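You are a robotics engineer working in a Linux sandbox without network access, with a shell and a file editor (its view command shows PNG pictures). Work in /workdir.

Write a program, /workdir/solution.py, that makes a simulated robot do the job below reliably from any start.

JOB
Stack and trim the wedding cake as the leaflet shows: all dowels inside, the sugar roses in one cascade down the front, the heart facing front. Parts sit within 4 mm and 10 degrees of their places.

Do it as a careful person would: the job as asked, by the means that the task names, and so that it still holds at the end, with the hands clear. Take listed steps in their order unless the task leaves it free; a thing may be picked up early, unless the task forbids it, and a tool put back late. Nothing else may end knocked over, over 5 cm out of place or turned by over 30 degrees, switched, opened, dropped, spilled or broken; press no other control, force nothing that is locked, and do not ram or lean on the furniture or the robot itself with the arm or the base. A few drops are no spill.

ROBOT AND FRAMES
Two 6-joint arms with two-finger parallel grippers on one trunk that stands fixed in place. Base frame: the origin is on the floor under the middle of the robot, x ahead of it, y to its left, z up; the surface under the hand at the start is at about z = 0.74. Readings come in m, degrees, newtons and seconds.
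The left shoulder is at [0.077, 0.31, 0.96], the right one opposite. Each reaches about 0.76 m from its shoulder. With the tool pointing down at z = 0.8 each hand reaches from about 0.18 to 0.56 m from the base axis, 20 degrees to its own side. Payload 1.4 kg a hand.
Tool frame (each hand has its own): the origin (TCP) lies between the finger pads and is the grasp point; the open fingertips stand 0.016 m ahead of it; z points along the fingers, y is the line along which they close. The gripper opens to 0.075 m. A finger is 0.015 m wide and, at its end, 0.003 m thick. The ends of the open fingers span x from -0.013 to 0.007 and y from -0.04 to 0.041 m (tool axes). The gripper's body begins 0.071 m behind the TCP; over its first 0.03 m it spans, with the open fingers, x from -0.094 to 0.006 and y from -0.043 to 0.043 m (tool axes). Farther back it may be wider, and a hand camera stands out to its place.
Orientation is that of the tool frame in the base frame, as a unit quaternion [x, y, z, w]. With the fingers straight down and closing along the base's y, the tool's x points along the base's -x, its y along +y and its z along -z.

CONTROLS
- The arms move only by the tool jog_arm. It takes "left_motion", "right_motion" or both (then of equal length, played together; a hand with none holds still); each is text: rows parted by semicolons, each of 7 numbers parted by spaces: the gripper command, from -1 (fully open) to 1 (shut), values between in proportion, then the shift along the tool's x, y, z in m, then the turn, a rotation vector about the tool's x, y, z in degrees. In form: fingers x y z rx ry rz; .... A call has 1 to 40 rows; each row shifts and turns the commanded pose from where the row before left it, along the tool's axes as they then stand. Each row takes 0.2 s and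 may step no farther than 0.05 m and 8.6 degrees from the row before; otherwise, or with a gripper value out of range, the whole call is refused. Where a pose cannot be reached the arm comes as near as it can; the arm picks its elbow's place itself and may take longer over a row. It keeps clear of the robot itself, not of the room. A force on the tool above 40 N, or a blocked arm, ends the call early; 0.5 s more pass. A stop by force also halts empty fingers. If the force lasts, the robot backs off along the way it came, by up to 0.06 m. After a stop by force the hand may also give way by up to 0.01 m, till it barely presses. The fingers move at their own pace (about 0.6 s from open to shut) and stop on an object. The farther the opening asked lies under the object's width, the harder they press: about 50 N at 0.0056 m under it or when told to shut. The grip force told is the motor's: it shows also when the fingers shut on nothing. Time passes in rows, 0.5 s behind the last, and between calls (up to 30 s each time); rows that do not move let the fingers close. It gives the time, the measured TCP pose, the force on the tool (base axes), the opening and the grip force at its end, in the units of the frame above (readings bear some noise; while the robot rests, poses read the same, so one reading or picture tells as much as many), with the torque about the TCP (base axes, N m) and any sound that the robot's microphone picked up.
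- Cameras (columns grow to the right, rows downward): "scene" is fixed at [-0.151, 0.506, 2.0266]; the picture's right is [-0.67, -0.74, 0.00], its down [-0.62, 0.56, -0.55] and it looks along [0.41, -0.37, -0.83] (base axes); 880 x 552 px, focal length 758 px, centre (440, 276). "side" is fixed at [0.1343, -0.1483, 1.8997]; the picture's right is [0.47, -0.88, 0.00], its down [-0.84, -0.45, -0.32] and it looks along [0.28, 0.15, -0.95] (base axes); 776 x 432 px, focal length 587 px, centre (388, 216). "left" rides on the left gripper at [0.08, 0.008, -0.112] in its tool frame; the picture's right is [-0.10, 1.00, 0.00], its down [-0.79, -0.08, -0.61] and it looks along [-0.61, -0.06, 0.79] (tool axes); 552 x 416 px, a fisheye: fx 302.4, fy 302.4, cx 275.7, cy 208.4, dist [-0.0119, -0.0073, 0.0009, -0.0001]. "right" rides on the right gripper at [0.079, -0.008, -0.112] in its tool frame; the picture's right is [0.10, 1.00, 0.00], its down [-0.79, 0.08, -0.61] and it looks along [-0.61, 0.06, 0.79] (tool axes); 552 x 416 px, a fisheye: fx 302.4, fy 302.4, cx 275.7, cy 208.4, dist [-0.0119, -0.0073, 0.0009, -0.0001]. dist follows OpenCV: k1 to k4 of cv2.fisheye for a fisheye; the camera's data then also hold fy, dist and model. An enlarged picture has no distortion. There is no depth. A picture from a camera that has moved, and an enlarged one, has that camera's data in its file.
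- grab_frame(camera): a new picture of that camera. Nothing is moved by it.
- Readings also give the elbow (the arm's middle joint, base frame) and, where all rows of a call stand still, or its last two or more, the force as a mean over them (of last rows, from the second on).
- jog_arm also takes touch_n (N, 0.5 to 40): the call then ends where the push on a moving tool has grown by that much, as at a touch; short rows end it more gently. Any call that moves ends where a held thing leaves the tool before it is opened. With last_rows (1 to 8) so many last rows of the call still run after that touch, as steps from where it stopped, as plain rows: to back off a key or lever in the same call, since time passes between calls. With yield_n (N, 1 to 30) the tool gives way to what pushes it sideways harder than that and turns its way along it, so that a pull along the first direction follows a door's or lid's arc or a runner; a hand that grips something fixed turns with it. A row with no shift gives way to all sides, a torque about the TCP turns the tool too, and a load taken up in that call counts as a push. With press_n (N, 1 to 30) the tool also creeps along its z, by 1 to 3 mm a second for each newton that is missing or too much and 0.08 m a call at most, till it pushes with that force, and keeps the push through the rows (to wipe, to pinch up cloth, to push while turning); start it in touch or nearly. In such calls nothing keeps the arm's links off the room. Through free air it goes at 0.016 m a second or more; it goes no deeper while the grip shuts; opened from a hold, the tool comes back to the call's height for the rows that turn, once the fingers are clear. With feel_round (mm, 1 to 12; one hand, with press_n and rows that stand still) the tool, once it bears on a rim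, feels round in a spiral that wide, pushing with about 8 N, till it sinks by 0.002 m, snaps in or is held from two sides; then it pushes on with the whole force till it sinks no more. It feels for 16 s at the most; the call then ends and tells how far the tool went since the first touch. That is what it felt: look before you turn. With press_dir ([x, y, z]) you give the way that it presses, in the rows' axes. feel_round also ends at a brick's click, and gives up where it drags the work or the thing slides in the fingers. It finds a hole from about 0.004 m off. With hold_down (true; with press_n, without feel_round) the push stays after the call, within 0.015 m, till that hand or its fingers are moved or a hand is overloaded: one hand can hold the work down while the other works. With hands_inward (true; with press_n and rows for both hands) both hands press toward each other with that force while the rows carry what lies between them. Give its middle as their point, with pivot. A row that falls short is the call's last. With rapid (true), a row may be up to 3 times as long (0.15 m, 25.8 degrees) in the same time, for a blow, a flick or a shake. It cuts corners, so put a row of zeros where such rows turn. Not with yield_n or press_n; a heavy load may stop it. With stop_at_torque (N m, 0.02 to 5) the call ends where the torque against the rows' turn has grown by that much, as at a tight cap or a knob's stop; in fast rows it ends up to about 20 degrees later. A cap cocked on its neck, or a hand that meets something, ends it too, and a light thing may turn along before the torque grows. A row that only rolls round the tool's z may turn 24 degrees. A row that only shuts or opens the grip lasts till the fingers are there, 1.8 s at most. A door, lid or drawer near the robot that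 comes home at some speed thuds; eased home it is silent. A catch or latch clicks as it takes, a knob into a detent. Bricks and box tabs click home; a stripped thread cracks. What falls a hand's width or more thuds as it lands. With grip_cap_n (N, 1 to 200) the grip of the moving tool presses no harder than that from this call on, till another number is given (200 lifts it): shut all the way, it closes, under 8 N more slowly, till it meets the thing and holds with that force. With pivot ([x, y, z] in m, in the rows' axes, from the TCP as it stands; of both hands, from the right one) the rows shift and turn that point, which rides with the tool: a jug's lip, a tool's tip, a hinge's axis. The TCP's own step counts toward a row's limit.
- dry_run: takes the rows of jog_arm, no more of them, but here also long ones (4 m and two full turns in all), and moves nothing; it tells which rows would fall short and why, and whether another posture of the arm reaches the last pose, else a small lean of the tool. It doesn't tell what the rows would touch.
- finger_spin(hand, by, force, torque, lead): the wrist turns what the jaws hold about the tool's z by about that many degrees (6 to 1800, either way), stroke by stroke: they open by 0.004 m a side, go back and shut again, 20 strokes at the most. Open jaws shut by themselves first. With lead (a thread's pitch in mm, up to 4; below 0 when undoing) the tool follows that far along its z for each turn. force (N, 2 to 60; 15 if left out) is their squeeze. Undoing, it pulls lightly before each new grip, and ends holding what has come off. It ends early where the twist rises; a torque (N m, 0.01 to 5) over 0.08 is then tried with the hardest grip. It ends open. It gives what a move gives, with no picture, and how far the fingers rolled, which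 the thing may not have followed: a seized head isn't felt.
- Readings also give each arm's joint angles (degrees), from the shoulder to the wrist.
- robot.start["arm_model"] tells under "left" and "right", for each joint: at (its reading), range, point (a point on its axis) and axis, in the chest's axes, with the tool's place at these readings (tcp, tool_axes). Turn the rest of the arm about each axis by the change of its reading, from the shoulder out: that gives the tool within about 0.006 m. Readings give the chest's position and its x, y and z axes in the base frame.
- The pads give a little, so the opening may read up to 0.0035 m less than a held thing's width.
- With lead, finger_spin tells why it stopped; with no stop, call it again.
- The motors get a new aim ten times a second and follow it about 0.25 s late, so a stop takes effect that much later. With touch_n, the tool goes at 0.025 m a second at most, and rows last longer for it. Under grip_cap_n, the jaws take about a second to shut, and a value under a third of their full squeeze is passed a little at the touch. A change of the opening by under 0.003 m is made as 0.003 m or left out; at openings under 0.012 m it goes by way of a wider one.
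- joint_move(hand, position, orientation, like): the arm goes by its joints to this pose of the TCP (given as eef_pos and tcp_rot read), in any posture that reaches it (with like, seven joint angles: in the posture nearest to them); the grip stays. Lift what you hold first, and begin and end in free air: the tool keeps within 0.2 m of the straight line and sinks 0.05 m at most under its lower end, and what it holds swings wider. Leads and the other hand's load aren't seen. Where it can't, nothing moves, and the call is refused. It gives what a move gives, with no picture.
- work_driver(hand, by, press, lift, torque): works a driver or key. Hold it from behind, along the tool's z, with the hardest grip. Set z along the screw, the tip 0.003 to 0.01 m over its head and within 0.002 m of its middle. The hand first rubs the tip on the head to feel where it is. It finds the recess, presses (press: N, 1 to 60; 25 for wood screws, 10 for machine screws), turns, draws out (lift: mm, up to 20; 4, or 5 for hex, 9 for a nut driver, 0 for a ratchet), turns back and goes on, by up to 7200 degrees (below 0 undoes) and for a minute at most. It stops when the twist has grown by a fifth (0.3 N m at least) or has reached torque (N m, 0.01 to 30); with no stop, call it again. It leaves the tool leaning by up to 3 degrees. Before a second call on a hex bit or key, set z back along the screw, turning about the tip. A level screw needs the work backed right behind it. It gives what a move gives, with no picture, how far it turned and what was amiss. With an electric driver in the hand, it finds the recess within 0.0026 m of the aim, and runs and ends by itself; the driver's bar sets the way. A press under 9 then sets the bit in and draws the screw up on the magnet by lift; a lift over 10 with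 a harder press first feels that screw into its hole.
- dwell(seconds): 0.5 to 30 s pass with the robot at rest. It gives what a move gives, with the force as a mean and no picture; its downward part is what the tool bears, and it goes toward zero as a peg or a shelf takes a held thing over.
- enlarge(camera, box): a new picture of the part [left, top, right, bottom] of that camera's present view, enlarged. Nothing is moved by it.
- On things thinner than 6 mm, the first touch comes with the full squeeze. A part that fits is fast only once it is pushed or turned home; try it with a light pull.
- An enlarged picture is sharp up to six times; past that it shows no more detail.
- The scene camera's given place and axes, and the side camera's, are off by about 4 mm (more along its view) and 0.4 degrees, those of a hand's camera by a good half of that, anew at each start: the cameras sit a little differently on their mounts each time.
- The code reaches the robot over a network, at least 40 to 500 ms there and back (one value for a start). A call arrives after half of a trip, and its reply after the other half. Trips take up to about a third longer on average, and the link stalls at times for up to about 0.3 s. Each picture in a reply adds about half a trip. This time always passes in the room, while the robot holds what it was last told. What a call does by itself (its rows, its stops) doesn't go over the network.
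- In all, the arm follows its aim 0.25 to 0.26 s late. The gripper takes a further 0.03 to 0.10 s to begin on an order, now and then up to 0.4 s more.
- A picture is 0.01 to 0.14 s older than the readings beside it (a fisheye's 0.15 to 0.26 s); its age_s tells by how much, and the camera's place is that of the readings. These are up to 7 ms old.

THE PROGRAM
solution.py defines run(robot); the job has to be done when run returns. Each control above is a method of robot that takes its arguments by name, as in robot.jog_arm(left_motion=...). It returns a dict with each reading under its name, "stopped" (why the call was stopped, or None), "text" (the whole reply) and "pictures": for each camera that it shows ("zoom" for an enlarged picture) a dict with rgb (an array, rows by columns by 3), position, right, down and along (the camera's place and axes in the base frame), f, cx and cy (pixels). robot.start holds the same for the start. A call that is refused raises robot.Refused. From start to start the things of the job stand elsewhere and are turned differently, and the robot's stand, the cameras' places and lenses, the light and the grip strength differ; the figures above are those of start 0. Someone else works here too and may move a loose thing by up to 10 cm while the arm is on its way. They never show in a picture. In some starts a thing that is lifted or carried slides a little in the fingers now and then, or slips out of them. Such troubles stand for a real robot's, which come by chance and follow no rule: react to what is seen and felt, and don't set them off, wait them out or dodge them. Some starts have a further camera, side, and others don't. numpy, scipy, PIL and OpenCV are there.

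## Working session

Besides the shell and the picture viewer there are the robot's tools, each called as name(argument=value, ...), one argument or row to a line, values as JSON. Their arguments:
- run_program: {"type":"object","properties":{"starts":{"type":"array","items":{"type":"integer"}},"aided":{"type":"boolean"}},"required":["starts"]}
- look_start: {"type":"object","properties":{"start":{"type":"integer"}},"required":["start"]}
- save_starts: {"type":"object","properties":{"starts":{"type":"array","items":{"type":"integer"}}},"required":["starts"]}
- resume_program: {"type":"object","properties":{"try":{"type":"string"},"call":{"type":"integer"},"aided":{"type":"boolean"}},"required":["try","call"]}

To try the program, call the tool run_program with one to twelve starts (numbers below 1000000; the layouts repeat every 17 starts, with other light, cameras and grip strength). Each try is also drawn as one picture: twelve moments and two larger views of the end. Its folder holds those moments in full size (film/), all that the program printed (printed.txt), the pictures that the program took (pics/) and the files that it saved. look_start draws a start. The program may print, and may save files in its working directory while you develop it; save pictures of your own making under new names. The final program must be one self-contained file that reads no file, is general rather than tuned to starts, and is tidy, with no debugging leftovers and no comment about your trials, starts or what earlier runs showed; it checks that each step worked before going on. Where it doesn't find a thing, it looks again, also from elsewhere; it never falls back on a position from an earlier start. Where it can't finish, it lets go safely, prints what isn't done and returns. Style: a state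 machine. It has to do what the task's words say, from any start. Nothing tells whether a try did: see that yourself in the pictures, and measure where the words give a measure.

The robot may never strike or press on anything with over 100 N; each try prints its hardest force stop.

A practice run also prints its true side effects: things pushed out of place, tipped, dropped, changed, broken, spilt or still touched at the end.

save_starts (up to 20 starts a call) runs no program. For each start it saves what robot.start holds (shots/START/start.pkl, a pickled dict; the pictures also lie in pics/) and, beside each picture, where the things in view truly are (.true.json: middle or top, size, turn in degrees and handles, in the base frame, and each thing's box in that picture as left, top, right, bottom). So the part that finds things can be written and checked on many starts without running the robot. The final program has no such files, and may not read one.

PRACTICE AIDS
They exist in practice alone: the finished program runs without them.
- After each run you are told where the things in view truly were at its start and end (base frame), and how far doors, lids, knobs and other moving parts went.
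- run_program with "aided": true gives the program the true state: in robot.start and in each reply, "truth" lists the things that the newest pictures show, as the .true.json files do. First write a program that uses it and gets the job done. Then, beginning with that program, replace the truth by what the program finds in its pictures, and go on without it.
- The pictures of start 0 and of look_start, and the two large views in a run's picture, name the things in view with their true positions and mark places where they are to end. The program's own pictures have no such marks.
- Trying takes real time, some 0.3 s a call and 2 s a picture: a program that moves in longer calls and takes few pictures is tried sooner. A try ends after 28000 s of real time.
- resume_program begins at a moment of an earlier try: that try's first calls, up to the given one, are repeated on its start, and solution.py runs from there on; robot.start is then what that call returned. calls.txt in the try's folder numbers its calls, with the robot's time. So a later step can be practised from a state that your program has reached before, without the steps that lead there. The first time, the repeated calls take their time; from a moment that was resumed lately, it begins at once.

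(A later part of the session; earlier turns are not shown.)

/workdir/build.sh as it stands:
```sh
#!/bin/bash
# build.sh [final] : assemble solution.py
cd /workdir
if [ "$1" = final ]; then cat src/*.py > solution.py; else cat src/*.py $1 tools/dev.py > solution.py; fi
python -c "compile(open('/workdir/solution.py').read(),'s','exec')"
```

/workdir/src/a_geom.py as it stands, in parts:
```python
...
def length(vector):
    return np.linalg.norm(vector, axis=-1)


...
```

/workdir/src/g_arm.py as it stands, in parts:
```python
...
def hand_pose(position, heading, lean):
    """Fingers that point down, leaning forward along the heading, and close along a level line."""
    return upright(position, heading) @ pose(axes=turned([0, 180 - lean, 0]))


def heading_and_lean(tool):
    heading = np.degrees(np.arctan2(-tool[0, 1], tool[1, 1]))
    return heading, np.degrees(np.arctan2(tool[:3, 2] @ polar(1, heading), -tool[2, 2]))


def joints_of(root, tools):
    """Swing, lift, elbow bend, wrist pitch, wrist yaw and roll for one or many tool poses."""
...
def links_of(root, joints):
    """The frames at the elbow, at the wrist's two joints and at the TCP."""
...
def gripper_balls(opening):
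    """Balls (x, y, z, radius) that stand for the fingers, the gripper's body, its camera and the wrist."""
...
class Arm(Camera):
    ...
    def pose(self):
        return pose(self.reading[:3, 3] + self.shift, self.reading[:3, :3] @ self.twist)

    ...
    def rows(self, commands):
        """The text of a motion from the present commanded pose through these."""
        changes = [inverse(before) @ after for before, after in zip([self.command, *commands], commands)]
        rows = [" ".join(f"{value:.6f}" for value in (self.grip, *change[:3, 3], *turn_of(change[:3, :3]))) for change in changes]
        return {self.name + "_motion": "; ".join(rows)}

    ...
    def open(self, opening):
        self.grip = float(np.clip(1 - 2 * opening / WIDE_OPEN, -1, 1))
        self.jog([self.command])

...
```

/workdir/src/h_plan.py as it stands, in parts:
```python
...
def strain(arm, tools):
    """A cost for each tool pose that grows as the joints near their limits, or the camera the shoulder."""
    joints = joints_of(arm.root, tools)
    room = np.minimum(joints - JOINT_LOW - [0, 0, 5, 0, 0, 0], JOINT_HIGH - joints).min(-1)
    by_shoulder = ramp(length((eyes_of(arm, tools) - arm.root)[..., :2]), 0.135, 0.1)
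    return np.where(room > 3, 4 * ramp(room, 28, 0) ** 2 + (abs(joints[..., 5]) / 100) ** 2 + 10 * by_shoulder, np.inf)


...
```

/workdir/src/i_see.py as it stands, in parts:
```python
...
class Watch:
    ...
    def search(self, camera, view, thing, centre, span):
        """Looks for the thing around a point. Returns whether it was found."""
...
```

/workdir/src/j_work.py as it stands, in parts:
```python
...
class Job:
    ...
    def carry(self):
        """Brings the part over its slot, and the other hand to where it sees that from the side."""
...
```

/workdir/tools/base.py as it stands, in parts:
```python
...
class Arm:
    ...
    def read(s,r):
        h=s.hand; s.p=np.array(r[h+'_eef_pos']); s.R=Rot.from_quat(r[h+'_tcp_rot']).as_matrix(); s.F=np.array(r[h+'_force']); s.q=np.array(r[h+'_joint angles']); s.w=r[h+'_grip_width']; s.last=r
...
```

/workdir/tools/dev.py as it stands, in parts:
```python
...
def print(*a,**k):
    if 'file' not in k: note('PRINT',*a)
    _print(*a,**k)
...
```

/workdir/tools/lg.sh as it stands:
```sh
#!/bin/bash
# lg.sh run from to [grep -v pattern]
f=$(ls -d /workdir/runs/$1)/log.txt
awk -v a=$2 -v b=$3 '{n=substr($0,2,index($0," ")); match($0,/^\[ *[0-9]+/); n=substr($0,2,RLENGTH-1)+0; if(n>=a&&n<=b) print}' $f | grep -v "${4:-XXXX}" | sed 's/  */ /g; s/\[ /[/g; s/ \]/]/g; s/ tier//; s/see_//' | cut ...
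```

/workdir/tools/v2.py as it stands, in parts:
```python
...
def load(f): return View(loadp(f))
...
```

View /workdir/my/m1.png

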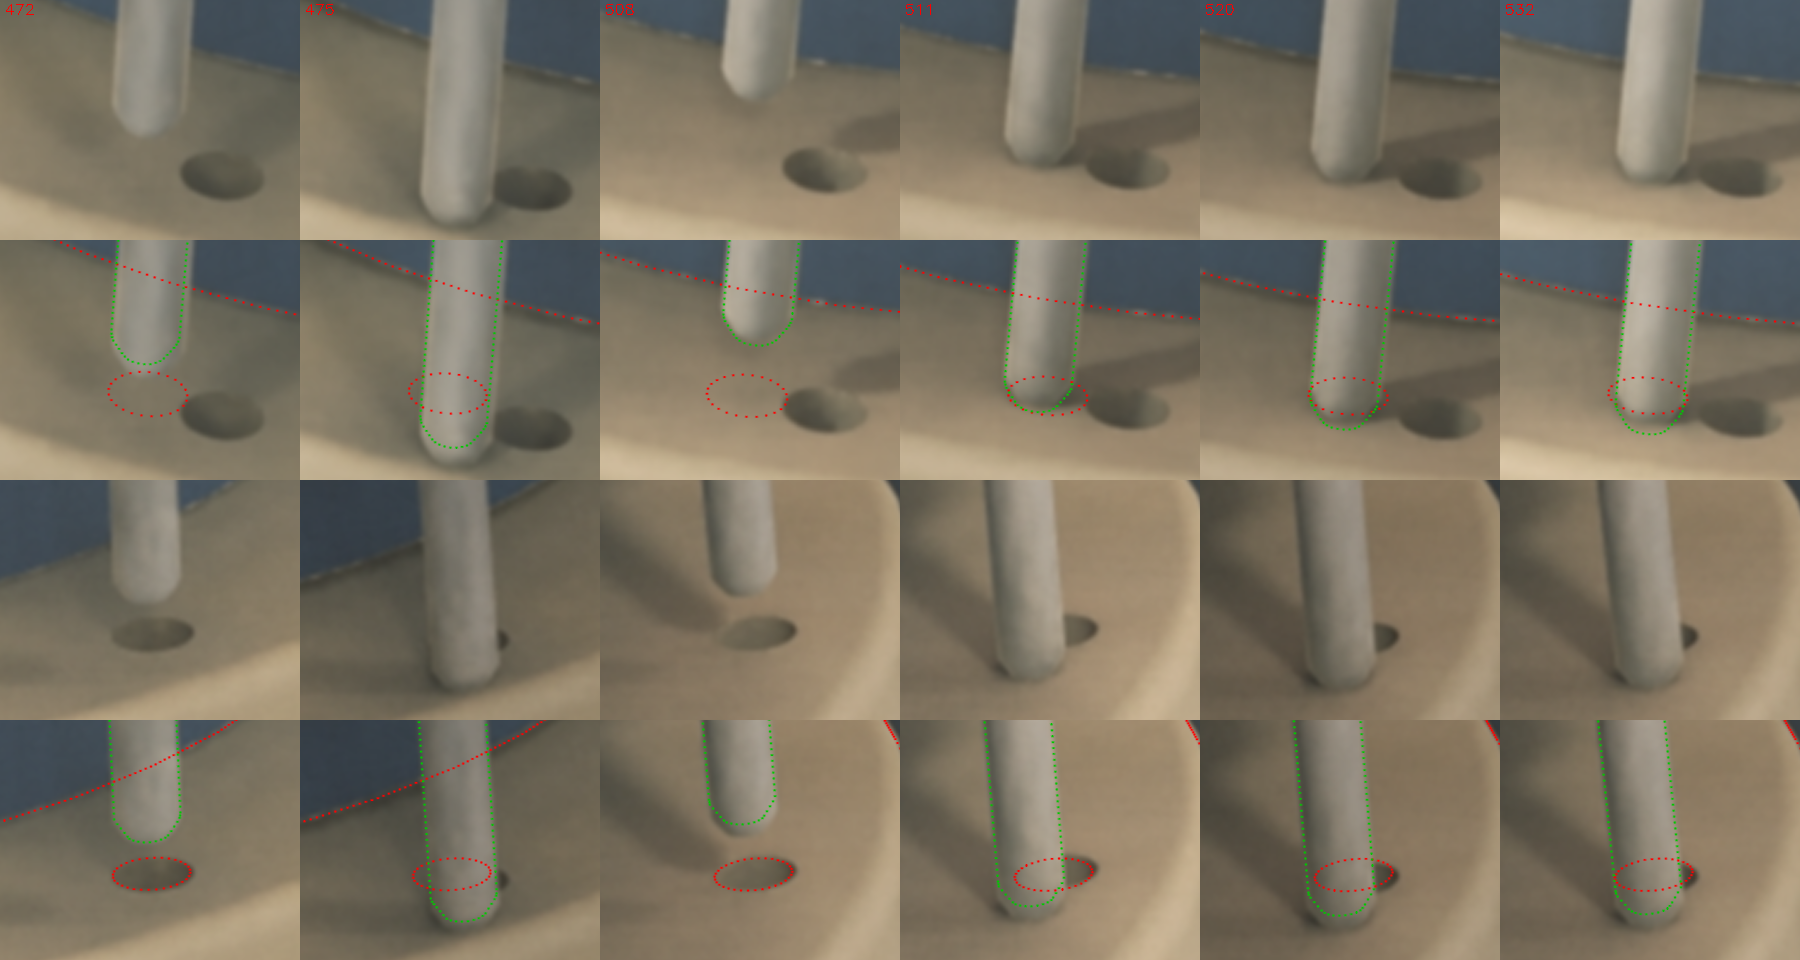

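```bash
cd /workdir; W=170 tools/lg.sh 037_start113 208 232 "register\|grasp miss\|SEEK" | head -30; grep "^222 \|^221 " runs/037_start113/texts.txt | sed 's/left_[a-z_ ]*: [^/]*\/\///g' | cut -c1-900; echo; grep -B4 "TROUBLE\|PRINT In" runs/037_start108/log.txt | grep -v "=====" | sed 's/  */ /g' | cut -c1-150 | head -24;  grep -B7 "PRINT In" runs/037_start111/log.txt | sed 's/  */ /g' | cut -c1-170 | head -20;  grep -B7 "PRINT In" runs/037_start112/log.txt | sed 's/  */ /g' | cut -c1-170
```

```text
[209 289] go right 1 [316.8 150.8 822.] [103.4 32.] err [0.6 -0. 2.5] 0.2 w 34.3
[211 291] close right w 16.3 5.5
[213 294] close right w 15.1 2.3
[215 296] close right w 15.1 2.3
[217 300] close right w 14.9 3.7
[219 303] close right w 14.2 7.2
[221 306] go right 1 [317.1 149.7 849.4] [103.3 31.7] err [-0.4 -2.4 -8.] 1.3 w 13.9 F [0.1 1.3 -7.3]
[221 306] ===== carry
[222 309] STOP stopped in row 6 (right hand): the held thing left the tool; the commanded pose is now the measured one
[222 309] go right 6 [418.6 -129.1 984.4] [45. 31.7] err [-114.5 253.2 1.4] 58.4 w 0.0
[222 309] PRINT In step 'carry': the medium has slipped out of the fingers.
[222 309] ===== recover
[224 313] go right 1 [317.8 66.4 996.2] [103.1 33.1] err [0. 1.3 -2.3] 0.5 w 34.1
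[224 313] ===== survey
[225 318] go right 6 [270. -440. 1040.] [25. 15.] err [1. -2.1 1.4] 0.1 w 34.1
[228 318] search scene medium None q 0.00
[230 318] search side medium (array([311.7, 120.5, 802.]), 57) q 0.94
[230 318] ===== choose
[230 318] plan medium True right 1.2 [102. 32.] 0
[230 318] ===== approach
[231 325] go right 1 [311.7 50.5 877.] [102. 32.] err [0.7 -0.3 4.2] 0.7 w 34.1
[232 325] locate right medium q 0.94 [-2.1 7.3 -2.8] [-0.2 0.1 0.6] at [309.8 128.3 802.] 57.6 corr [-4.2 -1.8 -3.] [-2.9 0.1 -1.4]
[232 325] ===== grip
221 jog_arm None time: 306.4 //          right_eef_pos: [0.3219, 0.1487, 0.847] // right_tcp_rot: [0.742, -0.615, -0.199, -0.178] // right_force: [0.1, 1.3, -7.3] // right_mean force: [-0.79, -0.34, -8.36] // right_torque: [0.11, 0.01, 0.01] // right_grip_width: 0.0139 // right_finger_force: 5.5 // right_joint angles: [56.3, 45.5, 0.0, 73.2, 37.3, 69.8, -40.0] // right_elbow: [0.1749, -0.127, 1.1448] // right joints allow a turn about the tool's z of: [160.0, -70.0] // chest position: [-0.0, -0.0001, 0.96] // chest axes: [[1.0, 0.0, -0.0001], [0.0, 1.0, 0.0], [0.0001, 0.0, 1.0]]
222 jog_arm 'stopped in row 6 (right hand): the held thing left the tool; the commanded pose is now the measured one' time: 309.0 //         right_eef_pos: [0.3092, 0.1256, 0.9914] // right_tcp_rot: [0.742, -0.604, -0.199, -0.212] // right_force: [-0.7, -0.1, 0.1] // right_torque: [-0.01, 0.02, 0.01] // right_grip_width: 0.0 // right_finger_force: 39.5 // right_joint angles: [56.2, 32.1, 0.0, 63.5, 56.6, 70.2, -40.5] // right_elbow: [0.1491, -0.167, 1.1839] // right joints allow a turn about the tool's z of: [160.0, -70.0] // chest position: [-0.0, -0.0001, 0.96] // chest axes: [[1.0, 0.0, 0.0], [0.0, 1.0, 0.0], [0.0, 0.0, 1.0]] // stopped in row 6 (right hand):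 the held thing left the tool; the commanded pose is now the measured one

[396 487] go right 6 [312. 18.7 919.9] [-40.3 40.3] err [1.4 2.7 2. ] 1.0 w 29.2
[397 487] locate right large tier q 0.87 [-5.9 8.5 -6.8] [3. 1.2 0.9] at [404.6 -57.8 850. ] -0.4 corr [ 9.4 -14.3 -4.1] [ 1.1 -1.1 0.1]
[398 488] post [4.8 5.3 5.6 5.6] [-100. 45.]
[400 492] go left 1 [383.3 212.2 966.6] [-100. 45.] err [6.8 0. 0.8] 1.9 w 75.1
[401 492] locate TROUBLE the large tier is not in sight q 0.45 [ 9.5 -12.1 -45.5] [-1. -0.9 2. ]
[401 492] PRINT In step 'carry': the large tier is not in sight.
--
[404 501] go right 1 [312. 18.7 919.9] [-40.3 40.3] err [ 0.6 -0.8 -5.4] 1.0 w 29.2
[405 501] locate right large tier q 0.96 [0.5 0.8 0.1] [ 0.1 -0.1 0.1] at [404.6 -57.8 850. ] -0.4 corr [ 9.1 -14.8 -4.3] [ 1.3 -1.1 0.1]
[406 502] post [5.1 5.7 5.9 6.3] [-100. 45.]
[408 506] go left 1 [383.3 212.2 966.6] [-100. 45.] err [ 6. 1.5 -2.7] 1.3 w 75.1
[409 506] locate TROUBLE the large tier is not in sight q 0.40 [ 55.2 -43. 23.4] [ 0.4 -0.5 0.1]
[409 506] PRINT In step 'carry': the large tier is not in sight.
--
[412 514] go right 1 [312. 18.7 919.9] [-40.3 40.3] err [-1. 0.6 -0.5] 0.2 w 29.2
[413 514] locate right large tier q 0.96 [ 0.1 -0.1 -0. ] [ 0.1 -0. 0.1] at [404.6 -57.8 850. ] -0.4 corr [ 9.1 -14.5 -4.4] [ 1.4 -1.2 0.2]
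[414 515] post [6.1 6.3 6.3 6.4] [-100. 45.]
[416 519] go left 1 [383.3 212.2 966.6] [-100. 45.] err [ 6.3 -0.3 -1. ] 1.8 w 75.1
[417 519] locate TROUBLE the large tier is not in sight q 0.54 [ 15.2 8.6 -29.4] [ 1.8 -3.5 0.7]
[417 519] PRINT In step 'carry': the large tier is not in sight.
--
[575 714] go right 6 [ 336. -133.4 982.8] [50.1 44.4] err [6.3 0. 1. ] 0.7 w 29.2
[576 714] locate right large tier q 0.90 [ 1. -1.6 2. ] [-0.1 0.1 0.4] at [404.6 -57.8 850. ] -0.4 corr [ 3.3 -12.3 -6.5] [-0.3 1.5 0.4]
[577 715] post [0.1 0.2 0.4 0.5] [-40. 45.]
[613 785] ===== approach
[614 796] go right 1 [ 283. -400.4 865.2] [ 6.8 44. ] err [-0.4 1.2 -1. ] 0.6 w 38.2
[615 796] locate right heart q 0.75 [-7.3 -5.2 -2.7] [-1.3 0.6 -0.1] at [ 330.6 -352.1 740. ] 96.7 corr [ 3.9 -1.7 -3.6] [-0.6 1.7 1. ]
[615 796] ===== grip
[617 800] go right 6 [ 326.7 -352.6 794. ] [ 6.7 44. ] err [-1. 1.1 52.7] 0.2 w 44.3
[618 802] go right 6 [ 326.7 -352.6 794. ] [ 6.7 44. ] err [ 2. -2.1 46.7] 0.6 w 44.3
[619 805] go right 6 [ 326.7 -352.6 794. ] [ 6.7 44. ] err [-1.5 0. 51.7] 0.3 w 44.3
[619 805] PRINT In step 'grip': the right arm does not get there.
--
[622 812] ===== approach
[623 822] go right 1 [ 277.2 -402.1 865.2] [ 6.7 44. ] err [ 0.6 -1.5 -0.4] 0.8 w 44.3
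[624 822] locate right heart q 0.77 [ 0.2 -0.3 0.5] [-0.1 0. -0. ] at [ 330.9 -352.2 740. ] 96.7 corr [ 3.9 -1.6 -4.3] [-0.7 1.6 1.1]
[624 822] ===== grip
[626 826] go right 6 [ 326.9 -352.6 794. ] [ 6.7 44. ] err [-1.1 1.2 48.7] 0.7 w 44.3
[627 828] go right 6 [ 326.9 -352.6 794. ] [ 6.7 44. ] err [-0.7 2.4 49.4] 1.1 w 44.3
[628 831] go right 6 [ 326.9 -352.6 794. ] [ 6.7 44. ] err [-1.9 -0. 50. ] 1.1 w 44.3
[628 831] PRINT In step 'grip': the right arm does not get there.
--
[631 838] ===== approach
[632 846] go right 1 [ 277.4 -402.1 865.2] [ 6.7 48. ] err [-0.5 -0.6 0.8] 0.6 w 44.3
[ 14 18] plan long dowel True left 0.0 [ 4.7 36. ] -20
[ 14 18] ===== approach
[ 15 24] go left 1 [470.9 342. 869. ] [ 4.7 36. ] err [-1.5 1.4 -4.5] 0.7 w 75.0
[ 16 24] locate left dowel rack q 0.97 [7.5 6. 6.3] [-1.6 -2. 4.7] at [525.5 321.1 768. ] 19.3 corr [-1.7 1.2 -3.5] [-1.4 1.9 1. ]
[ 16 24] ===== grip
[ 18 30] go left 6 [540.8 353. 841. ] [ 9.3 36. ] err [ 0.3 -0.2 2.6] 0.5 w 31.9
[ 19 30] register TROUBLE the dowel rack is not in sight q 0.36 [-3.8 -2.8 4.3] [-1.1 0.3 -0.6]
[ 19 30] PRINT In step 'grip': the dowel rack is not in sight.
```

```bash
cd /workdir; grep "^617 " runs/037_start111/texts.txt | sed 's/left_[a-z_ ]*: [^/]*\/\///g' | cut -c1-1100; W=140 tools/lg.sh 037_start111 632 660 "register\|together\|=====" | head -24; python tools/ovm.py 3 600 037_start111:615 037_start108:401 037_start113:456
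```

```text
617 jog_arm None time: 800.1 //         right_eef_pos: [0.3219, -0.3493, 0.8503] // right_tcp_rot: [-0.062, 0.919, 0.016, 0.389] // right_force: [-0.9, -0.2, 2.2] // right_torque: [0.05, 0.08, 0.08] // right_grip_width: 0.0443 // right_finger_force: 0.0 // right_joint angles: [-18.3, -18.4, 0.0, 161.2, -5.9, 72.8, -19.2] // right_elbow: [0.0001, -0.2798, 1.211] // right hand out of reach, approached as far as the arm can: row 11 (row 11: the arm would meet the robot's body; short by 0.017 m and 0.0 degrees) // right joints allow a turn about the tool's z of: [150.0, -90.0] // chest position: [-0.0001, -0.0, 0.96] // chest axes: [[1.0, 0.0, 0.0], [0.0, 1.0, 0.0], [0.0, 0.0, 1.0]]
[632 846] go right 1 [277.4 -402.1 865.2] [6.7 48.] err [-0.5 -0.6 0.8] 0.6 w 44.3
[633 846] locate right heart q 0.69 [0.1 -0.1 -0.1] [-0.3 0.3 -0.1] at [331.7 -351.6 740.] 96.6 corr [3.9 -1.6 -4.7] [-0.8 1.3 1.3]
[635 851] go right 6 [327.7 -352.1 794.] [6.6 48.] err [-0.2 2.9 40.8] 0.9 w 44.3
[636 852] go right 6 [327.7 -352.1 794.] [6.6 48.] err [0. 3.7 39.6] 0.6 w 44.3
[637 853] go right 6 [327.7 -352.1 794.] [6.6 48.] err [-0. 4.1 39.5] 0.7 w 44.3
[637 853] PRINT In step 'grip': the right arm does not get there.
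[639 857] go right 1 [327.6 -348. 893.4] [6.8 47.3] err [1.4 -0.8 0.3] 0.3 w 44.3
[640 861] go right 6 [270. -440. 1040.] [25. 15.] err [-1.8 1.4 0.2] 1.2 w 44.3
[640 861] plan heart True right 5.1 [6.6 44.] 180
[641 869] go right 1 [278.2 -401.6 865.2] [6.6 44.] err [-0. -1.5 -0.2] 1.0 w 44.3
[642 869] locate right heart q 0.78 [0.4 0.4 0.] [0.2 0.4 0.] at [333.1 -351.6 740.] 96.6 corr [4.1 -1.6 -4.9] [-0.7 0.9 1.1]
[644 874] go right 6 [329.1 -352.1 794.] [6.6 44.] err [-2.1 1.5 -3.4] 0.6 w 44.3
[646 876] go right 1 [329.1 -352.1 776.] [6.6 44.] err [0.2 0.7 12.4] 1.1 w 44.3
[647 876] grasp miss [-13.6 0.6 -13.6]
[648 878] go right 1 [329.1 -352.1 769.] [6.6 44.] err [1.7 -0.3 -0.3] 0.6 w 44.3
[649 878] grasp miss [-1.4 -0.5 1.4]
[650 880] close right w 22.0 10.0
[651 882] go right 1 [330.7 -353.4 798.8] [6.7 44.1] err [1.5 -0.7 0.5] 0.2 w 22.0 F [0.1 0.1 -3.8]
[652 889] go right 6 [453.6 -50.6 1045.8] [90.2 44.1] err [-7.3 -0. 4.2] 0.8 w 22.0
[653 889] locate right large q 0.86 [5.9 -1. -1.7] [-0.3 -0.7 -0.5] at [453.6 -48. 850.] 0.2 corr [3.8 -3.2 -3.4] [-1.2 1.1 0.5]
[654 890] post [1.2 2.2 2.2 2.3] [-20. 45.]
[656 894] go left 1 [294.3 1.1 1097.5] [-20. 45.] err [-2.5 -1.8 1.4] 0.9 w 74.5
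[657 894] locate left large q 0.89 [-0.7 -7.1 -2.9] [-0.9 0.6 -0.2] at [453.6 -48. 850.] 0.2 corr [7. 12.8 -11.3] [-1.8 2.3 2.]
[659 894] miss [-11. 1.2 30.5] tilt 0.8 yaw 0.3
```

View /workdir/my/m1.png

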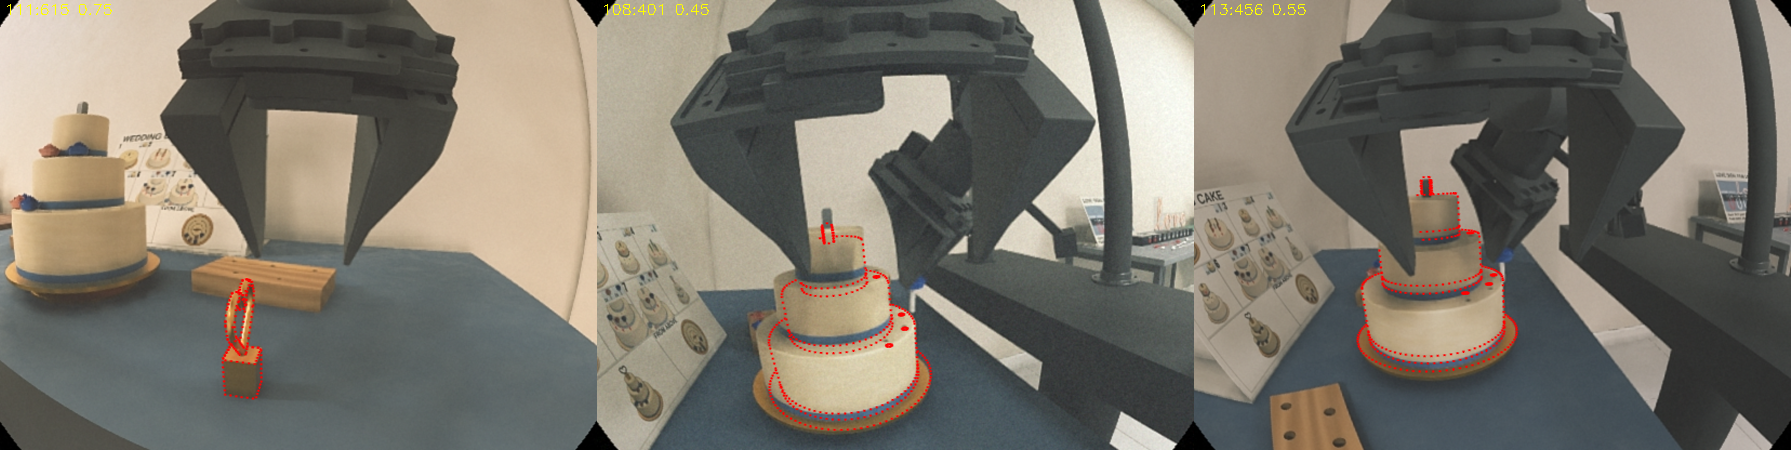

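```bash
cd /workdir; ls x; ls runs/037_start114/ck | sort -n | head -5; cat > x/body.py <<'E'
def experiment(job,R):
    import re
    arm=job.arms[1]; out=[]
    for lean in (16,32,48):
      for heading in (-30,10,50,90):
        for y in (-0.45,-0.32,-0.18,0.0):
          for z in (0.78,0.86,0.94,1.02):
            poses=[hand_pose([x,y,z],heading,lean) for x in np.arange(0.44,0.44-39*0.008+1e-6,-0.008)][:39]
            ok=np.isfinite(strain(arm,np.array(poses)))
            if not ok.any(): continue
            poses=poses[ok.argmax():]
            t=R.dry_run(**arm.rows([hand_pose([0.36,-0.4,1.0],25,15)]+poses))['text']
            out.append((lean,heading,y,z,poses,t))
    pickle.dump((arm.root,arm.lens.eye,out),open('body.pkl','wb'))
E
./build.sh x/body.py; grep -n "===== choose" runs/037_start114/log.txt | head -1
```

```text
e1.py
e2.py
e3.py
e4.py
9.pkl
13.pkl
14.pkl
15.pkl
24.pkl
10:[ 13    12] ===== choose
```

```bash
cd /workdir; echo /workdir/runs/037_start114/ck/13.pkl > resume.txt
```

```text
(no output)
```

resume_program(
  try="037_start114",
  call=13,
)

```text
start 114: the program ran to its end; ended at 33 s after 172 calls; force stops 0; side effects: none; picture: runs/038_start114/film.png
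truly, at the start (base frame, m): long dowel middle [0.601, 0.268, 0.786], turned -90.0 degrees; long dowel middle [0.601, 0.218, 0.786], turned -90.0 degrees; long dowel middle [0.601, 0.168, 0.786], turned -90.0 degrees; long dowel middle [0.601, 0.118, 0.786], turned -90.0 degrees; medium cake tier middle [0.395, 0.119, 0.786], turned 97.0 degrees; short dowel middle [0.551, 0.243, 0.777], turned -90.0 degrees; short dowel middle [0.551, 0.193, 0.777], turned -90.0 degrees; short dowel middle [0.551, 0.143, 0.777], turned -90.0 degrees; small cake tier middle [0.316, -0.386, 0.78], turned -1.0 degrees; blue sugar rose middle [0.571, -0.317, 0.775], turned -77.0 degrees; pink sugar rose middle [0.584, -0.375, 0.775], turned -77.0 degrees; blue sugar rose middle [0.598, -0.433, 0.775], turned -77.0 degrees; pink sugar rose middle [0.525, -0.358, 0.775], turned -77.0 degrees; blue sugar rose middle [0.539, -0.417, 0.775], turned -77.0 degrees; heart topper middle [0.424, -0.276, 0.78], turned 161.0 degrees; large cake tier middle [0.45, -0.1, 0.81], turned -90.0 degrees
truly, at the end (base frame, m): long dowel middle [0.601, 0.268, 0.786], turned -90.0 degrees; long dowel middle [0.601, 0.218, 0.786], turned -90.0 degrees; long dowel middle [0.601, 0.168, 0.786], turned -90.0 degrees; long dowel middle [0.601, 0.118, 0.786], turned -90.0 degrees; medium cake tier middle [0.395, 0.119, 0.786], turned 97.0 degrees; short dowel middle [0.551, 0.243, 0.777], turned -90.0 degrees; short dowel middle [0.551, 0.193, 0.777], turned -90.0 degrees; short dowel middle [0.551, 0.143, 0.777], turned -90.0 degrees; small cake tier middle [0.316, -0.386, 0.78], turned -1.0 degrees; blue sugar rose middle [0.571, -0.317, 0.775], turned -77.0 degrees; pink sugar rose middle [0.584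, -0.375, 0.775], turned -77.0 degrees; blue sugar rose middle [0.598, -0.433, 0.775], turned -77.0 degrees; pink sugar rose middle [0.525, -0.358, 0.775], turned -77.0 degrees; blue sugar rose middle [0.539, -0.417, 0.775], turned -77.0 degrees; heart topper middle [0.424, -0.276, 0.78], turned 161.0 degrees; sugar flower block middle [0.558, -0.381, 0.754], turned -77.0 degrees
```

```bash
cd /workdir; cat > /tmp/t2.py <<'E'
exec(open('/workdir/tools/rp.py').read())
root,eye,out=pickle.load(open('/workdir/runs/038_start114/body.pkl','rb'))
print(root,len(out)); print(out[3][-1][:600])
rows=[]
for lean,h,y,z,poses,t in out:
    m=re.search(r"row (\d+)[^;]*?: the arm would meet the robot's body",t)
    if m:
        i=int(m.group(1))-2
        if i<0: continue
        T=poses[i]; q=joints_of(root,T); L=links_of(root,q)
        rows.append((lean,h,y,z,i,T[0,3],carry(T,[.082,0,-.114])*1000,L[2][:3,3]*1000,L[1][:3,3]*1000,q))
for r in rows: print(r[0],r[1],r[2],r[3],'i',r[4],'x %.3f'%r[5],'cam',r[6].round(),'w2',r[7].round(),'w1',r[8].round(),r[9].round())
E
python /tmp/t2.py | sed 's/  */ /g; s/\. / /g; s/\.\]/]/g' | head -90
```

```text
[ 0.1 -0.3 1 ] 172
every row is in reach
16 -30 -0.45 0.78 i 22 x 0.264 cam [ 169 -395 867] w2 [ 261 -448 952] w1 [ 245 -436 1023] [-36 11 130 23 2 -6]
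16 -30 -0.45 0.86 i 37 x 0.144 cam [ 49 -395 947] w2 [ 141 -448 1032] w1 [ 133 -433 1104] [-61 -22 136 53 8 -30]
16 -30 -0.32 0.78 i 22 x 0.264 cam [ 169 -265 867] w2 [ 261 -318 952] w1 [ 242 -317 1024] [ -5 2 140 23 -7 24]
16 -30 -0.32 0.86 i 25 x 0.240 cam [ 145 -265 947] w2 [ 237 -318 1032] w1 [ 218 -316 1103] [ -6 -20 135 51 -6 23]
16 -30 -0.32 0.94 i 32 x 0.184 cam [ 89 -265 1027] w2 [ 181 -318 1112] w1 [ 162 -315 1183] [ -9 -40 125 80 -6 21]
16 -30 -0.18 0.78 i 22 x 0.264 cam [ 169 -125 867] w2 [ 261 -178 952] w1 [ 252 -183 1025] [ 31 10 131 31 -14 60]
16 -30 -0.18 0.86 i 32 x 0.184 cam [ 89 -125 947] w2 [ 181 -178 1032] w1 [ 177 -182 1106] [ 45 -18 133 61 -15 75]
16 -30 0.0 0.78 i 22 x 0.264 cam [169 55 867] w2 [261 2 952] w1 [ 260 1 1026] [ 56 33 95 51 -16 86]
16 -30 0.0 0.86 i 32 x 0.184 cam [ 89 55 947] w2 [ 181 2 1032] w1 [ 182 5 1106] [ 68 17 97 67 -16 99]
16 10 -0.45 0.78 i 31 x 0.192 cam [ 83 -469 867] w2 [ 188 -451 952] w1 [ 182 -443 1025] [-50 3 139 30 14 -59]
16 10 -0.45 0.86 i 34 x 0.168 cam [ 59 -469 947] w2 [ 164 -451 1032] w1 [ 159 -443 1105] [-55 -16 132 58 15 -64]
16 10 -0.32 0.78 i 21 x 0.272 cam [ 163 -339 867] w2 [ 268 -321 952] w1 [ 249 -319 1023] [ -6 4 139 22 4 -15]
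16 10 -0.32 0.86 i 27 x 0.224 cam [ 115 -339 947] w2 [ 220 -321 1032] w1 [ 201 -318 1103] [ -7 -25 137 52 5 -17]
16 10 -0.32 0.94 i 33 x 0.176 cam [ 67 -339 1027] w2 [ 172 -321 1112] w1 [ 154 -317 1183] [-10 -42 126 81 6 -20]
16 10 -0.18 0.78 i 21 x 0.272 cam [ 163 -199 867] w2 [ 268 -181 952] w1 [ 252 -190 1023] [ 30 9 132 23 -5 19]
16 10 -0.18 0.86 i 33 x 0.176 cam [ 67 -199 947] w2 [ 172 -181 1032] w1 [ 161 -193 1104] [ 47 -23 136 54 -9 36]
16 10 0.0 0.78 i 21 x 0.272 cam [163 -19 867] w2 [268 -1 952] w1 [ 260 -13 1024] [ 55 31 99 39 -11 44]
16 10 0.0 0.86 i 34 x 0.168 cam [ 59 -19 947] w2 [ 164 -1 1032] w1 [ 161 -10 1105] [ 71 13 103 56 -14 60]
16 50 -0.45 0.78 i 28 x 0.216 cam [ 145 -534 867] w2 [ 214 -453 952] w1 [ 215 -454 1026] [-45 8 132 41 16 -95]
16 50 -0.45 0.86 i 31 x 0.192 cam [ 121 -534 947] w2 [ 190 -453 1032] w1 [ 192 -455 1106] [ -50 -9 126 66 16 -100]
16 50 -0.32 0.78 i 26 x 0.232 cam [ 161 -404 867] w2 [ 230 -323 952] w1 [ 219 -321 1025] [ -8 -3 145 29 13 -57]
16 50 -0.32 0.86 i 31 x 0.192 cam [ 121 -404 947] w2 [ 190 -323 1032] w1 [ 179 -321 1105] [-10 -32 140 63 14 -59]
16 50 -0.32 0.94 i 34 x 0.168 cam [ 97 -404 1027] w2 [ 166 -323 1112] w1 [ 156 -321 1185] [-12 -41 125 88 14 -61]
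16 50 -0.18 0.78 i 26 x 0.232 cam [ 161 -264 867] w2 [ 230 -183 952] w1 [ 214 -194 1023] [ 35 3 140 22 4 -15]
16 50 -0.18 0.86 i 30 x 0.200 cam [ 129 -264 947] w2 [ 198 -183 1032] w1 [ 182 -196 1103] [ 40 -20 134 49 3 -9]
16 50 -0.18 0.94 i 35 x 0.160 cam [ 89 -264 1027] w2 [ 158 -183 1112] w1 [ 145 -198 1183] [ 50 -32 122 74 -0 0]
16 50 0.0 0.78 i 26 x 0.232 cam [161 -84 867] w2 [230 -3 952] w1 [ 220 -20 1023] [ 60 27 107 31 -3 10]
16 50 0.0 0.86 i 31 x 0.192 cam [121 -84 947] w2 [ 190 -3 1032] w1 [ 182 -21 1103] [ 66 13 104 48 -4 16]
16 90 -0.32 0.78 i 27 x 0.224 cam [ 224 -430 867] w2 [ 224 -324 952] w1 [ 227 -324 1026] [ -8 -2 143 41 16 -99]
16 90 -0.32 0.86 i 30 x 0.200 cam [ 200 -430 947] w2 [ 200 -324 1032] w1 [ 203 -324 1106] [ -10 -24 136 71 16 -100]
16 90 -0.32 0.94 i 33 x 0.176 cam [ 176 -430 1027] w2 [ 176 -324 1112] w1 [ 180 -324 1186] [ -12 -35 123 95 16 -102]
16 90 -0.18 0.78 i 27 x 0.224 cam [ 224 -290 867] w2 [ 224 -184 952] w1 [ 214 -191 1025] [ 35 3 139 29 13 -54]
16 90 -0.18 0.86 i 30 x 0.200 cam [ 200 -290 947] w2 [ 200 -184 1032] w1 [ 190 -192 1105] [ 40 -18 133 54 12 -49]
16 90 0.0 0.78 i 28 x 0.216 cam [ 216 -110 867] w2 [216 -4 952] w1 [ 208 -20 1024] [ 62 26 108 32 7 -27]
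16 90 0.0 0.86 i 30 x 0.200 cam [ 200 -110 947] w2 [ 200 -4 1032] w1 [ 192 -20 1104] [ 65 14 103 49 7 -24]
32 -30 -0.45 0.78 i 18 x 0.296 cam [ 183 -385 833] w2 [ 252 -425 944] w1 [ 219 -403 1007] [-33 8 140 -0 2 -3]
32 -30 -0.45 0.86 i 37 x 0.144 cam [ 31 -385 913] w2 [ 100 -425 1024] w1 [ 91 -395 1091] [-72 -37 145 47 21 -38]
32 -30 -0.32 0.78 i 18 x 0.296 cam [ 183 -255 833] w2 [ 252 -295 944] w1 [ 217 -296 1010] [ 2 1 147 4 -16 28]
32 -30 -0.32 0.86 i 26 x 0.232 cam [ 119 -255 913] w2 [ 188 -295 1024] w1 [ 154 -296 1090] [ 2 -39 147 45 -16 28]
32 -30 -0.32 0.94 i 27 x 0.224 cam [ 111 -255 993] w2 [ 180 -295 1104] w1 [ 146 -296 1170] [ 3 -45 130 67 -17 28]
32 -30 -0.18 0.78 i 18 x 0.296 cam [ 183 -115 833] w2 [ 252 -155 944] w1 [ 238 -165 1016] [ 37 12 132 23 -29 64]
32 -30 -0.18 0.86 i 32 x 0.184 cam [ 71 -115 913] w2 [ 140 -155 1024] w1 [ 140 -154 1098] [ 61 -17 134 64 -32 91]
32 -30 0.0 0.78 i 18 x 0.296 cam [183 65 833] w2 [252 25 944] w1 [ 252 25 1018] [ 59 37 91 52 -32 89]
32 -30 0.0 0.86 i 32 x 0.184 cam [ 71 65 913] w2 [ 140 25 1024] w1 [ 143 38 1097] [ 76 22 93 75 -31 109]
32 10 -0.45 0.78 i 29 x 0.208 cam [ 80 -473 833] w2 [ 158 -459 944] w1 [ 149 -445 1016] [-58 2 144 22 30 -65]
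32 10 -0.45 0.86 i 33 x 0.176 cam [ 48 -473 913] w2 [ 126 -459 1024] w1 [ 122 -450 1098] [-68 -18 135 56 31 -75]
32 10 -0.32 0.78 i 16 x 0.312 cam [ 184 -343 833] w2 [ 262 -329 944] w1 [ 225 -323 1008] [ -8 3 145 0 10 -16]
32 10 -0.32 0.86 i 26 x 0.232 cam [ 104 -343 913] w2 [ 182 -329 1024] w1 [ 146 -320 1088] [-13 -41 147 44 12 -20]
32 10 -0.32 0.94 i 28 x 0.216 cam [ 88 -343 993] w2 [ 166 -329 1104] w1 [ 131 -319 1169] [-15 -48 131 68 13 -22]
32 10 -0.18 0.78 i 17 x 0.304 cam [ 176 -203 833] w2 [ 254 -189 944] w1 [ 221 -207 1008] [ 30 7 141 1 -10 17]
32 10 -0.18 0.86 i 34 x 0.168 cam [ 40 -203 913] w2 [ 118 -189 1024] w1 [ 106 -212 1093] [ 63 -38 145 52 -25 48]
32 10 0.0 0.78 i 17 x 0.304 cam [176 -23 833] w2 [254 -9 944] w1 [ 238 -33 1012] [ 56 28 108 21 -23 42]
32 10 0.0 0.86 i 34 x 0.168 cam [ 40 -23 913] w2 [ 118 -9 1024] w1 [ 115 -25 1096] [ 79 9 111 48 -30 65]
32 50 -0.45 0.78 i 27 x 0.224 cam [ 140 -550 833] w2 [ 191 -489 944] w1 [ 198 -499 1017] [ -55 15 127 47 31 -108]
32 50 -0.45 0.86 i 31 x 0.192 cam [ 108 -550 913] w2 [ 159 -489 1024] w1 [ 167 -504 1096] [ -62 -2 122 73 29 -116]
32 50 -0.32 0.78 i 23 x 0.256 cam [ 172 -420 833] w2 [ 223 -359 944] w1 [ 209 -354 1017] [-20 -1 147 23 30 -67]
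32 50 -0.32 0.86 i 31 x 0.192 cam [ 108 -420 913] w2 [ 159 -359 1024] w1 [ 153 -355 1098] [-31 -35 143 66 32 -79]
32 50 -0.32 0.94 i 32 x 0.184 cam [ 100 -420 993] w2 [ 151 -359 1104] w1 [ 147 -356 1178] [-33 -40 126 89 32 -82]
32 50 -0.18 0.78 i 23 x 0.256 cam [ 172 -280 833] w2 [ 223 -219 944] w1 [ 190 -235 1008] [ 26 -1 150 1 12 -20]
32 50 -0.18 0.86 i 29 x 0.208 cam [ 124 -280 913] w2 [ 175 -219 1024] w1 [ 144 -241 1088] [ 35 -36 146 39 8 -13]
32 50 -0.18 0.94 i 30 x 0.200 cam [ 116 -280 993] w2 [ 167 -219 1104] w1 [ 137 -242 1167] [ 37 -42 129 61 7 -11]
32 50 0.0 0.78 i 23 x 0.256 cam [ 172 -100 833] w2 [223 -39 944] w1 [ 203 -72 1007] [ 58 21 121 6 -4 7]
32 50 0.0 0.86 i 31 x 0.192 cam [ 108 -100 913] w2 [ 159 -39 1024] w1 [ 146 -74 1088] [ 69 2 121 27 -10 16]
32 90 -0.32 0.78 i 27 x 0.224 cam [ 224 -450 833] w2 [ 224 -371 944] w1 [ 240 -378 1016] [ -23 7 138 49 29 -117]
32 90 -0.18 0.78 i 27 x 0.224 cam [ 224 -310 833] w2 [ 224 -231 944] w1 [ 208 -238 1016] [ 23 -0 146 21 29 -64]
32 90 -0.18 0.86 i 30 x 0.200 cam [ 200 -310 913] w2 [ 200 -231 1024] w1 [ 182 -240 1096] [ 26 -26 140 51 28 -60]
32 90 0.0 0.78 i 28 x 0.216 cam [ 216 -130 833] w2 [216 -51 944] w1 [ 198 -80 1010] [ 58 19 124 10 16 -28]
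32 90 0.0 0.86 i 30 x 0.200 cam [ 200 -130 913] w2 [ 200 -51 1024] w1 [ 183 -82 1089] [ 61 4 119 29 15 -25]
48 -30 -0.45 0.78 i 17 x 0.304 cam [ 183 -380 795] w2 [ 222 -403 924] w1 [ 176 -374 973] [-32 12 154 -34 2 -2]
48 -30 -0.45 0.86 i 26 x 0.232 cam [ 111 -380 875] w2 [ 150 -403 1004] w1 [ 115 -363 1055] [-49 -38 155 17 14 -13]
48 -30 -0.32 0.78 i 17 x 0.304 cam [ 183 -250 795] w2 [ 222 -273 924] w1 [ 175 -281 980] [ 9 6 158 -25 -28 29]
48 -30 -0.32 0.86 i 25 x 0.240 cam [ 119 -250 875] w2 [ 158 -273 1004] w1 [ 115 -285 1062] [ 15 -52 156 38 -32 34]
48 -30 -0.32 0.94 i 23 x 0.256 cam [ 135 -250 955] w2 [ 174 -273 1084] w1 [ 129 -284 1141] [ 13 -50 137 53 -31 32]
48 -30 -0.18 0.78 i 17 x 0.304 cam [ 183 -110 795] w2 [ 222 -133 924] w1 [ 209 -147 995] [ 46 15 135 14 -46 69]
48 -30 -0.18 0.86 i 32 x 0.184 cam [ 63 -110 875] w2 [ 102 -133 1004] w1 [ 108 -112 1075] [ 76 -7 133 71 -46 113]
48 -30 0.0 0.78 i 17 x 0.304 cam [183 70 795] w2 [222 47 924] w1 [225 53 998] [ 65 42 88 56 -48 97]
48 10 -0.45 0.78 i 27 x 0.224 cam [ 87 -474 795] w2 [ 131 -466 924] w1 [ 124 -450 996] [-67 7 147 12 46 -71]
48 10 -0.45 0.86 i 33 x 0.176 cam [ 39 -474 875] w2 [ 83 -466 1004] w1 [ 84 -469 1078] [-82 -13 137 59 48 -93]
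48 10 -0.32 0.78 i 16 x 0.312 cam [ 175 -344 795] w2 [ 219 -336 924] w1 [ 168 -325 976] [-13 8 160 -33 17 -16]
48 10 -0.32 0.86 i 23 x 0.256 cam [ 119 -344 875] w2 [ 163 -336 1004] w1 [ 115 -319 1057] [-19 -51 157 30 21 -21]
48 10 -0.32 0.94 i 23 x 0.256 cam [ 119 -344 955] w2 [ 163 -336 1084] w1 [ 115 -319 1137] [-19 -54 139 51 21 -21]
48 10 -0.18 0.78 i 16 x 0.312 cam [ 175 -204 795] w2 [ 219 -196 924] w1 [ 175 -225 976] [ 33 11 154 -30 -17 16]
48 10 -0.18 0.86 i 24 x 0.248 cam [ 111 -204 875] w2 [ 155 -196 1004] w1 [ 122 -232 1059] [ 47 -35 153 21 -27 27]
48 10 0.0 0.78 i 16 x 0.312 cam [175 -24 795] w2 [219 -16 924] w1 [198 -53 984] [ 61 28 119 -1 -35 39]
48 10 0.0 0.86 i 33 x 0.176 cam [ 39 -24 875] w2 [ 83 -16 1004] w1 [ 82 -36 1075] [ 85 8 117 39 -46 69]
48 50 -0.32 0.78 i 23 x 0.256 cam [ 166 -427 795] w2 [ 195 -392 924] w1 [ 189 -388 997] [-34 5 148 20 48 -81]
48 50 -0.32 0.86 i 31 x 0.192 cam [ 102 -427 875] w2 [ 131 -392 1004] w1 [ 142 -406 1076] [ -52 -23 143 73 47 -108]
48 50 -0.32 0.94 i 31 x 0.192 cam [ 102 -427 955] w2 [ 131 -392 1084] w1 [ 142 -406 1156] [ -52 -31 128 96 47 -108]
```

```bash
cd /workdir; cat > /tmp/t2.py <<'E'
exec(open('/workdir/tools/rp.py').read())
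from scipy.optimize import least_squares
root,eye,out=pickle.load(open('/workdir/runs/038_start114/body.pkl','rb')); print(root*1000)
B=gripper_balls(0.075); edge=[]; free=[]
for lean,h,y,z,poses,t in out:
    m=re.search(r"row (\d+)[^;]*?: the arm would meet the robot's body",t)
    m0=re.search(r"row (\d+)",t); i=int(m0.group(1))-2 if m0 else len(poses)
    if m and int(m.group(1))-2==i and i>0: edge.append(pose([.004,0,0])@poses[i])
    if i>0: free+=poses[:i]
edge=np.array(edge); free=np.array(free); print(len(edge),len(free))
def gap(p,T):
    c=np.einsum("...ij,nj->...ni", T[..., :3, :3], B[:, :3]) + T[..., None, :3, 3]
    d=np.stack([c[...,0]-p[0],abs(c[...,1])-p[1],c[...,2]-p[2]],-1); box=length(d.clip(0))+d.max(-1).clip(None,0)
    d=np.stack([length(c[...,:2]-root[:2])-p[3],c[...,2]-p[4]],-1); cyl=length(d.clip(0))+d.max(-1).clip(None,0)
    return (np.minimum(box,cyl)-B[:,3]).min(-1)
r=least_squares(lambda p:np.r_[gap(p,edge),gap(p,free).clip(None,0)*.5],[.14,.43,.85,.07,1.0],loss='soft_l1',f_scale=.005)
print(r.x*1000); print(np.percentile(gap(r.x,edge),[0,5,25,50,75,90,95,100])*1000, gap(r.x,free).min()*1000)
g=gap(r.x,edge)
for T,x in zip(edge,g):
    if x>0.012: print(T[:3,3]*1000,np.array(heading_and_lean(T)),'%.0f'%(x*1000),joints_of(root,T))
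E
python /tmp/t2.py
```

```text
[  60.1 -299.9  960.1]
97 5244
[158.9 446.4 846.8  46.2 999. ]
[-20.9 -10.5  -3.7   0.5   4.7   8.1  11.9  23.2] -18.419484568110008
[ 244. -320.  860.] [-30.  16.] 21 [ -5.8 -18.9 133.9  50.4  -6.5  23.4]
[ 180. -320.  940.] [90. 16.] 23 [ -11.2  -33.5  122.3   94.4   15.7 -101.6]
[ 180. -450.  860.] [10. 32.] 13 [-66.3 -18.2 134.9  54.8  31.  -73.9]
[ 260. -320.  940.] [-30.  48.] 19 [ 12.9 -48.4 137.1  52.2 -30.4  31.8]
```

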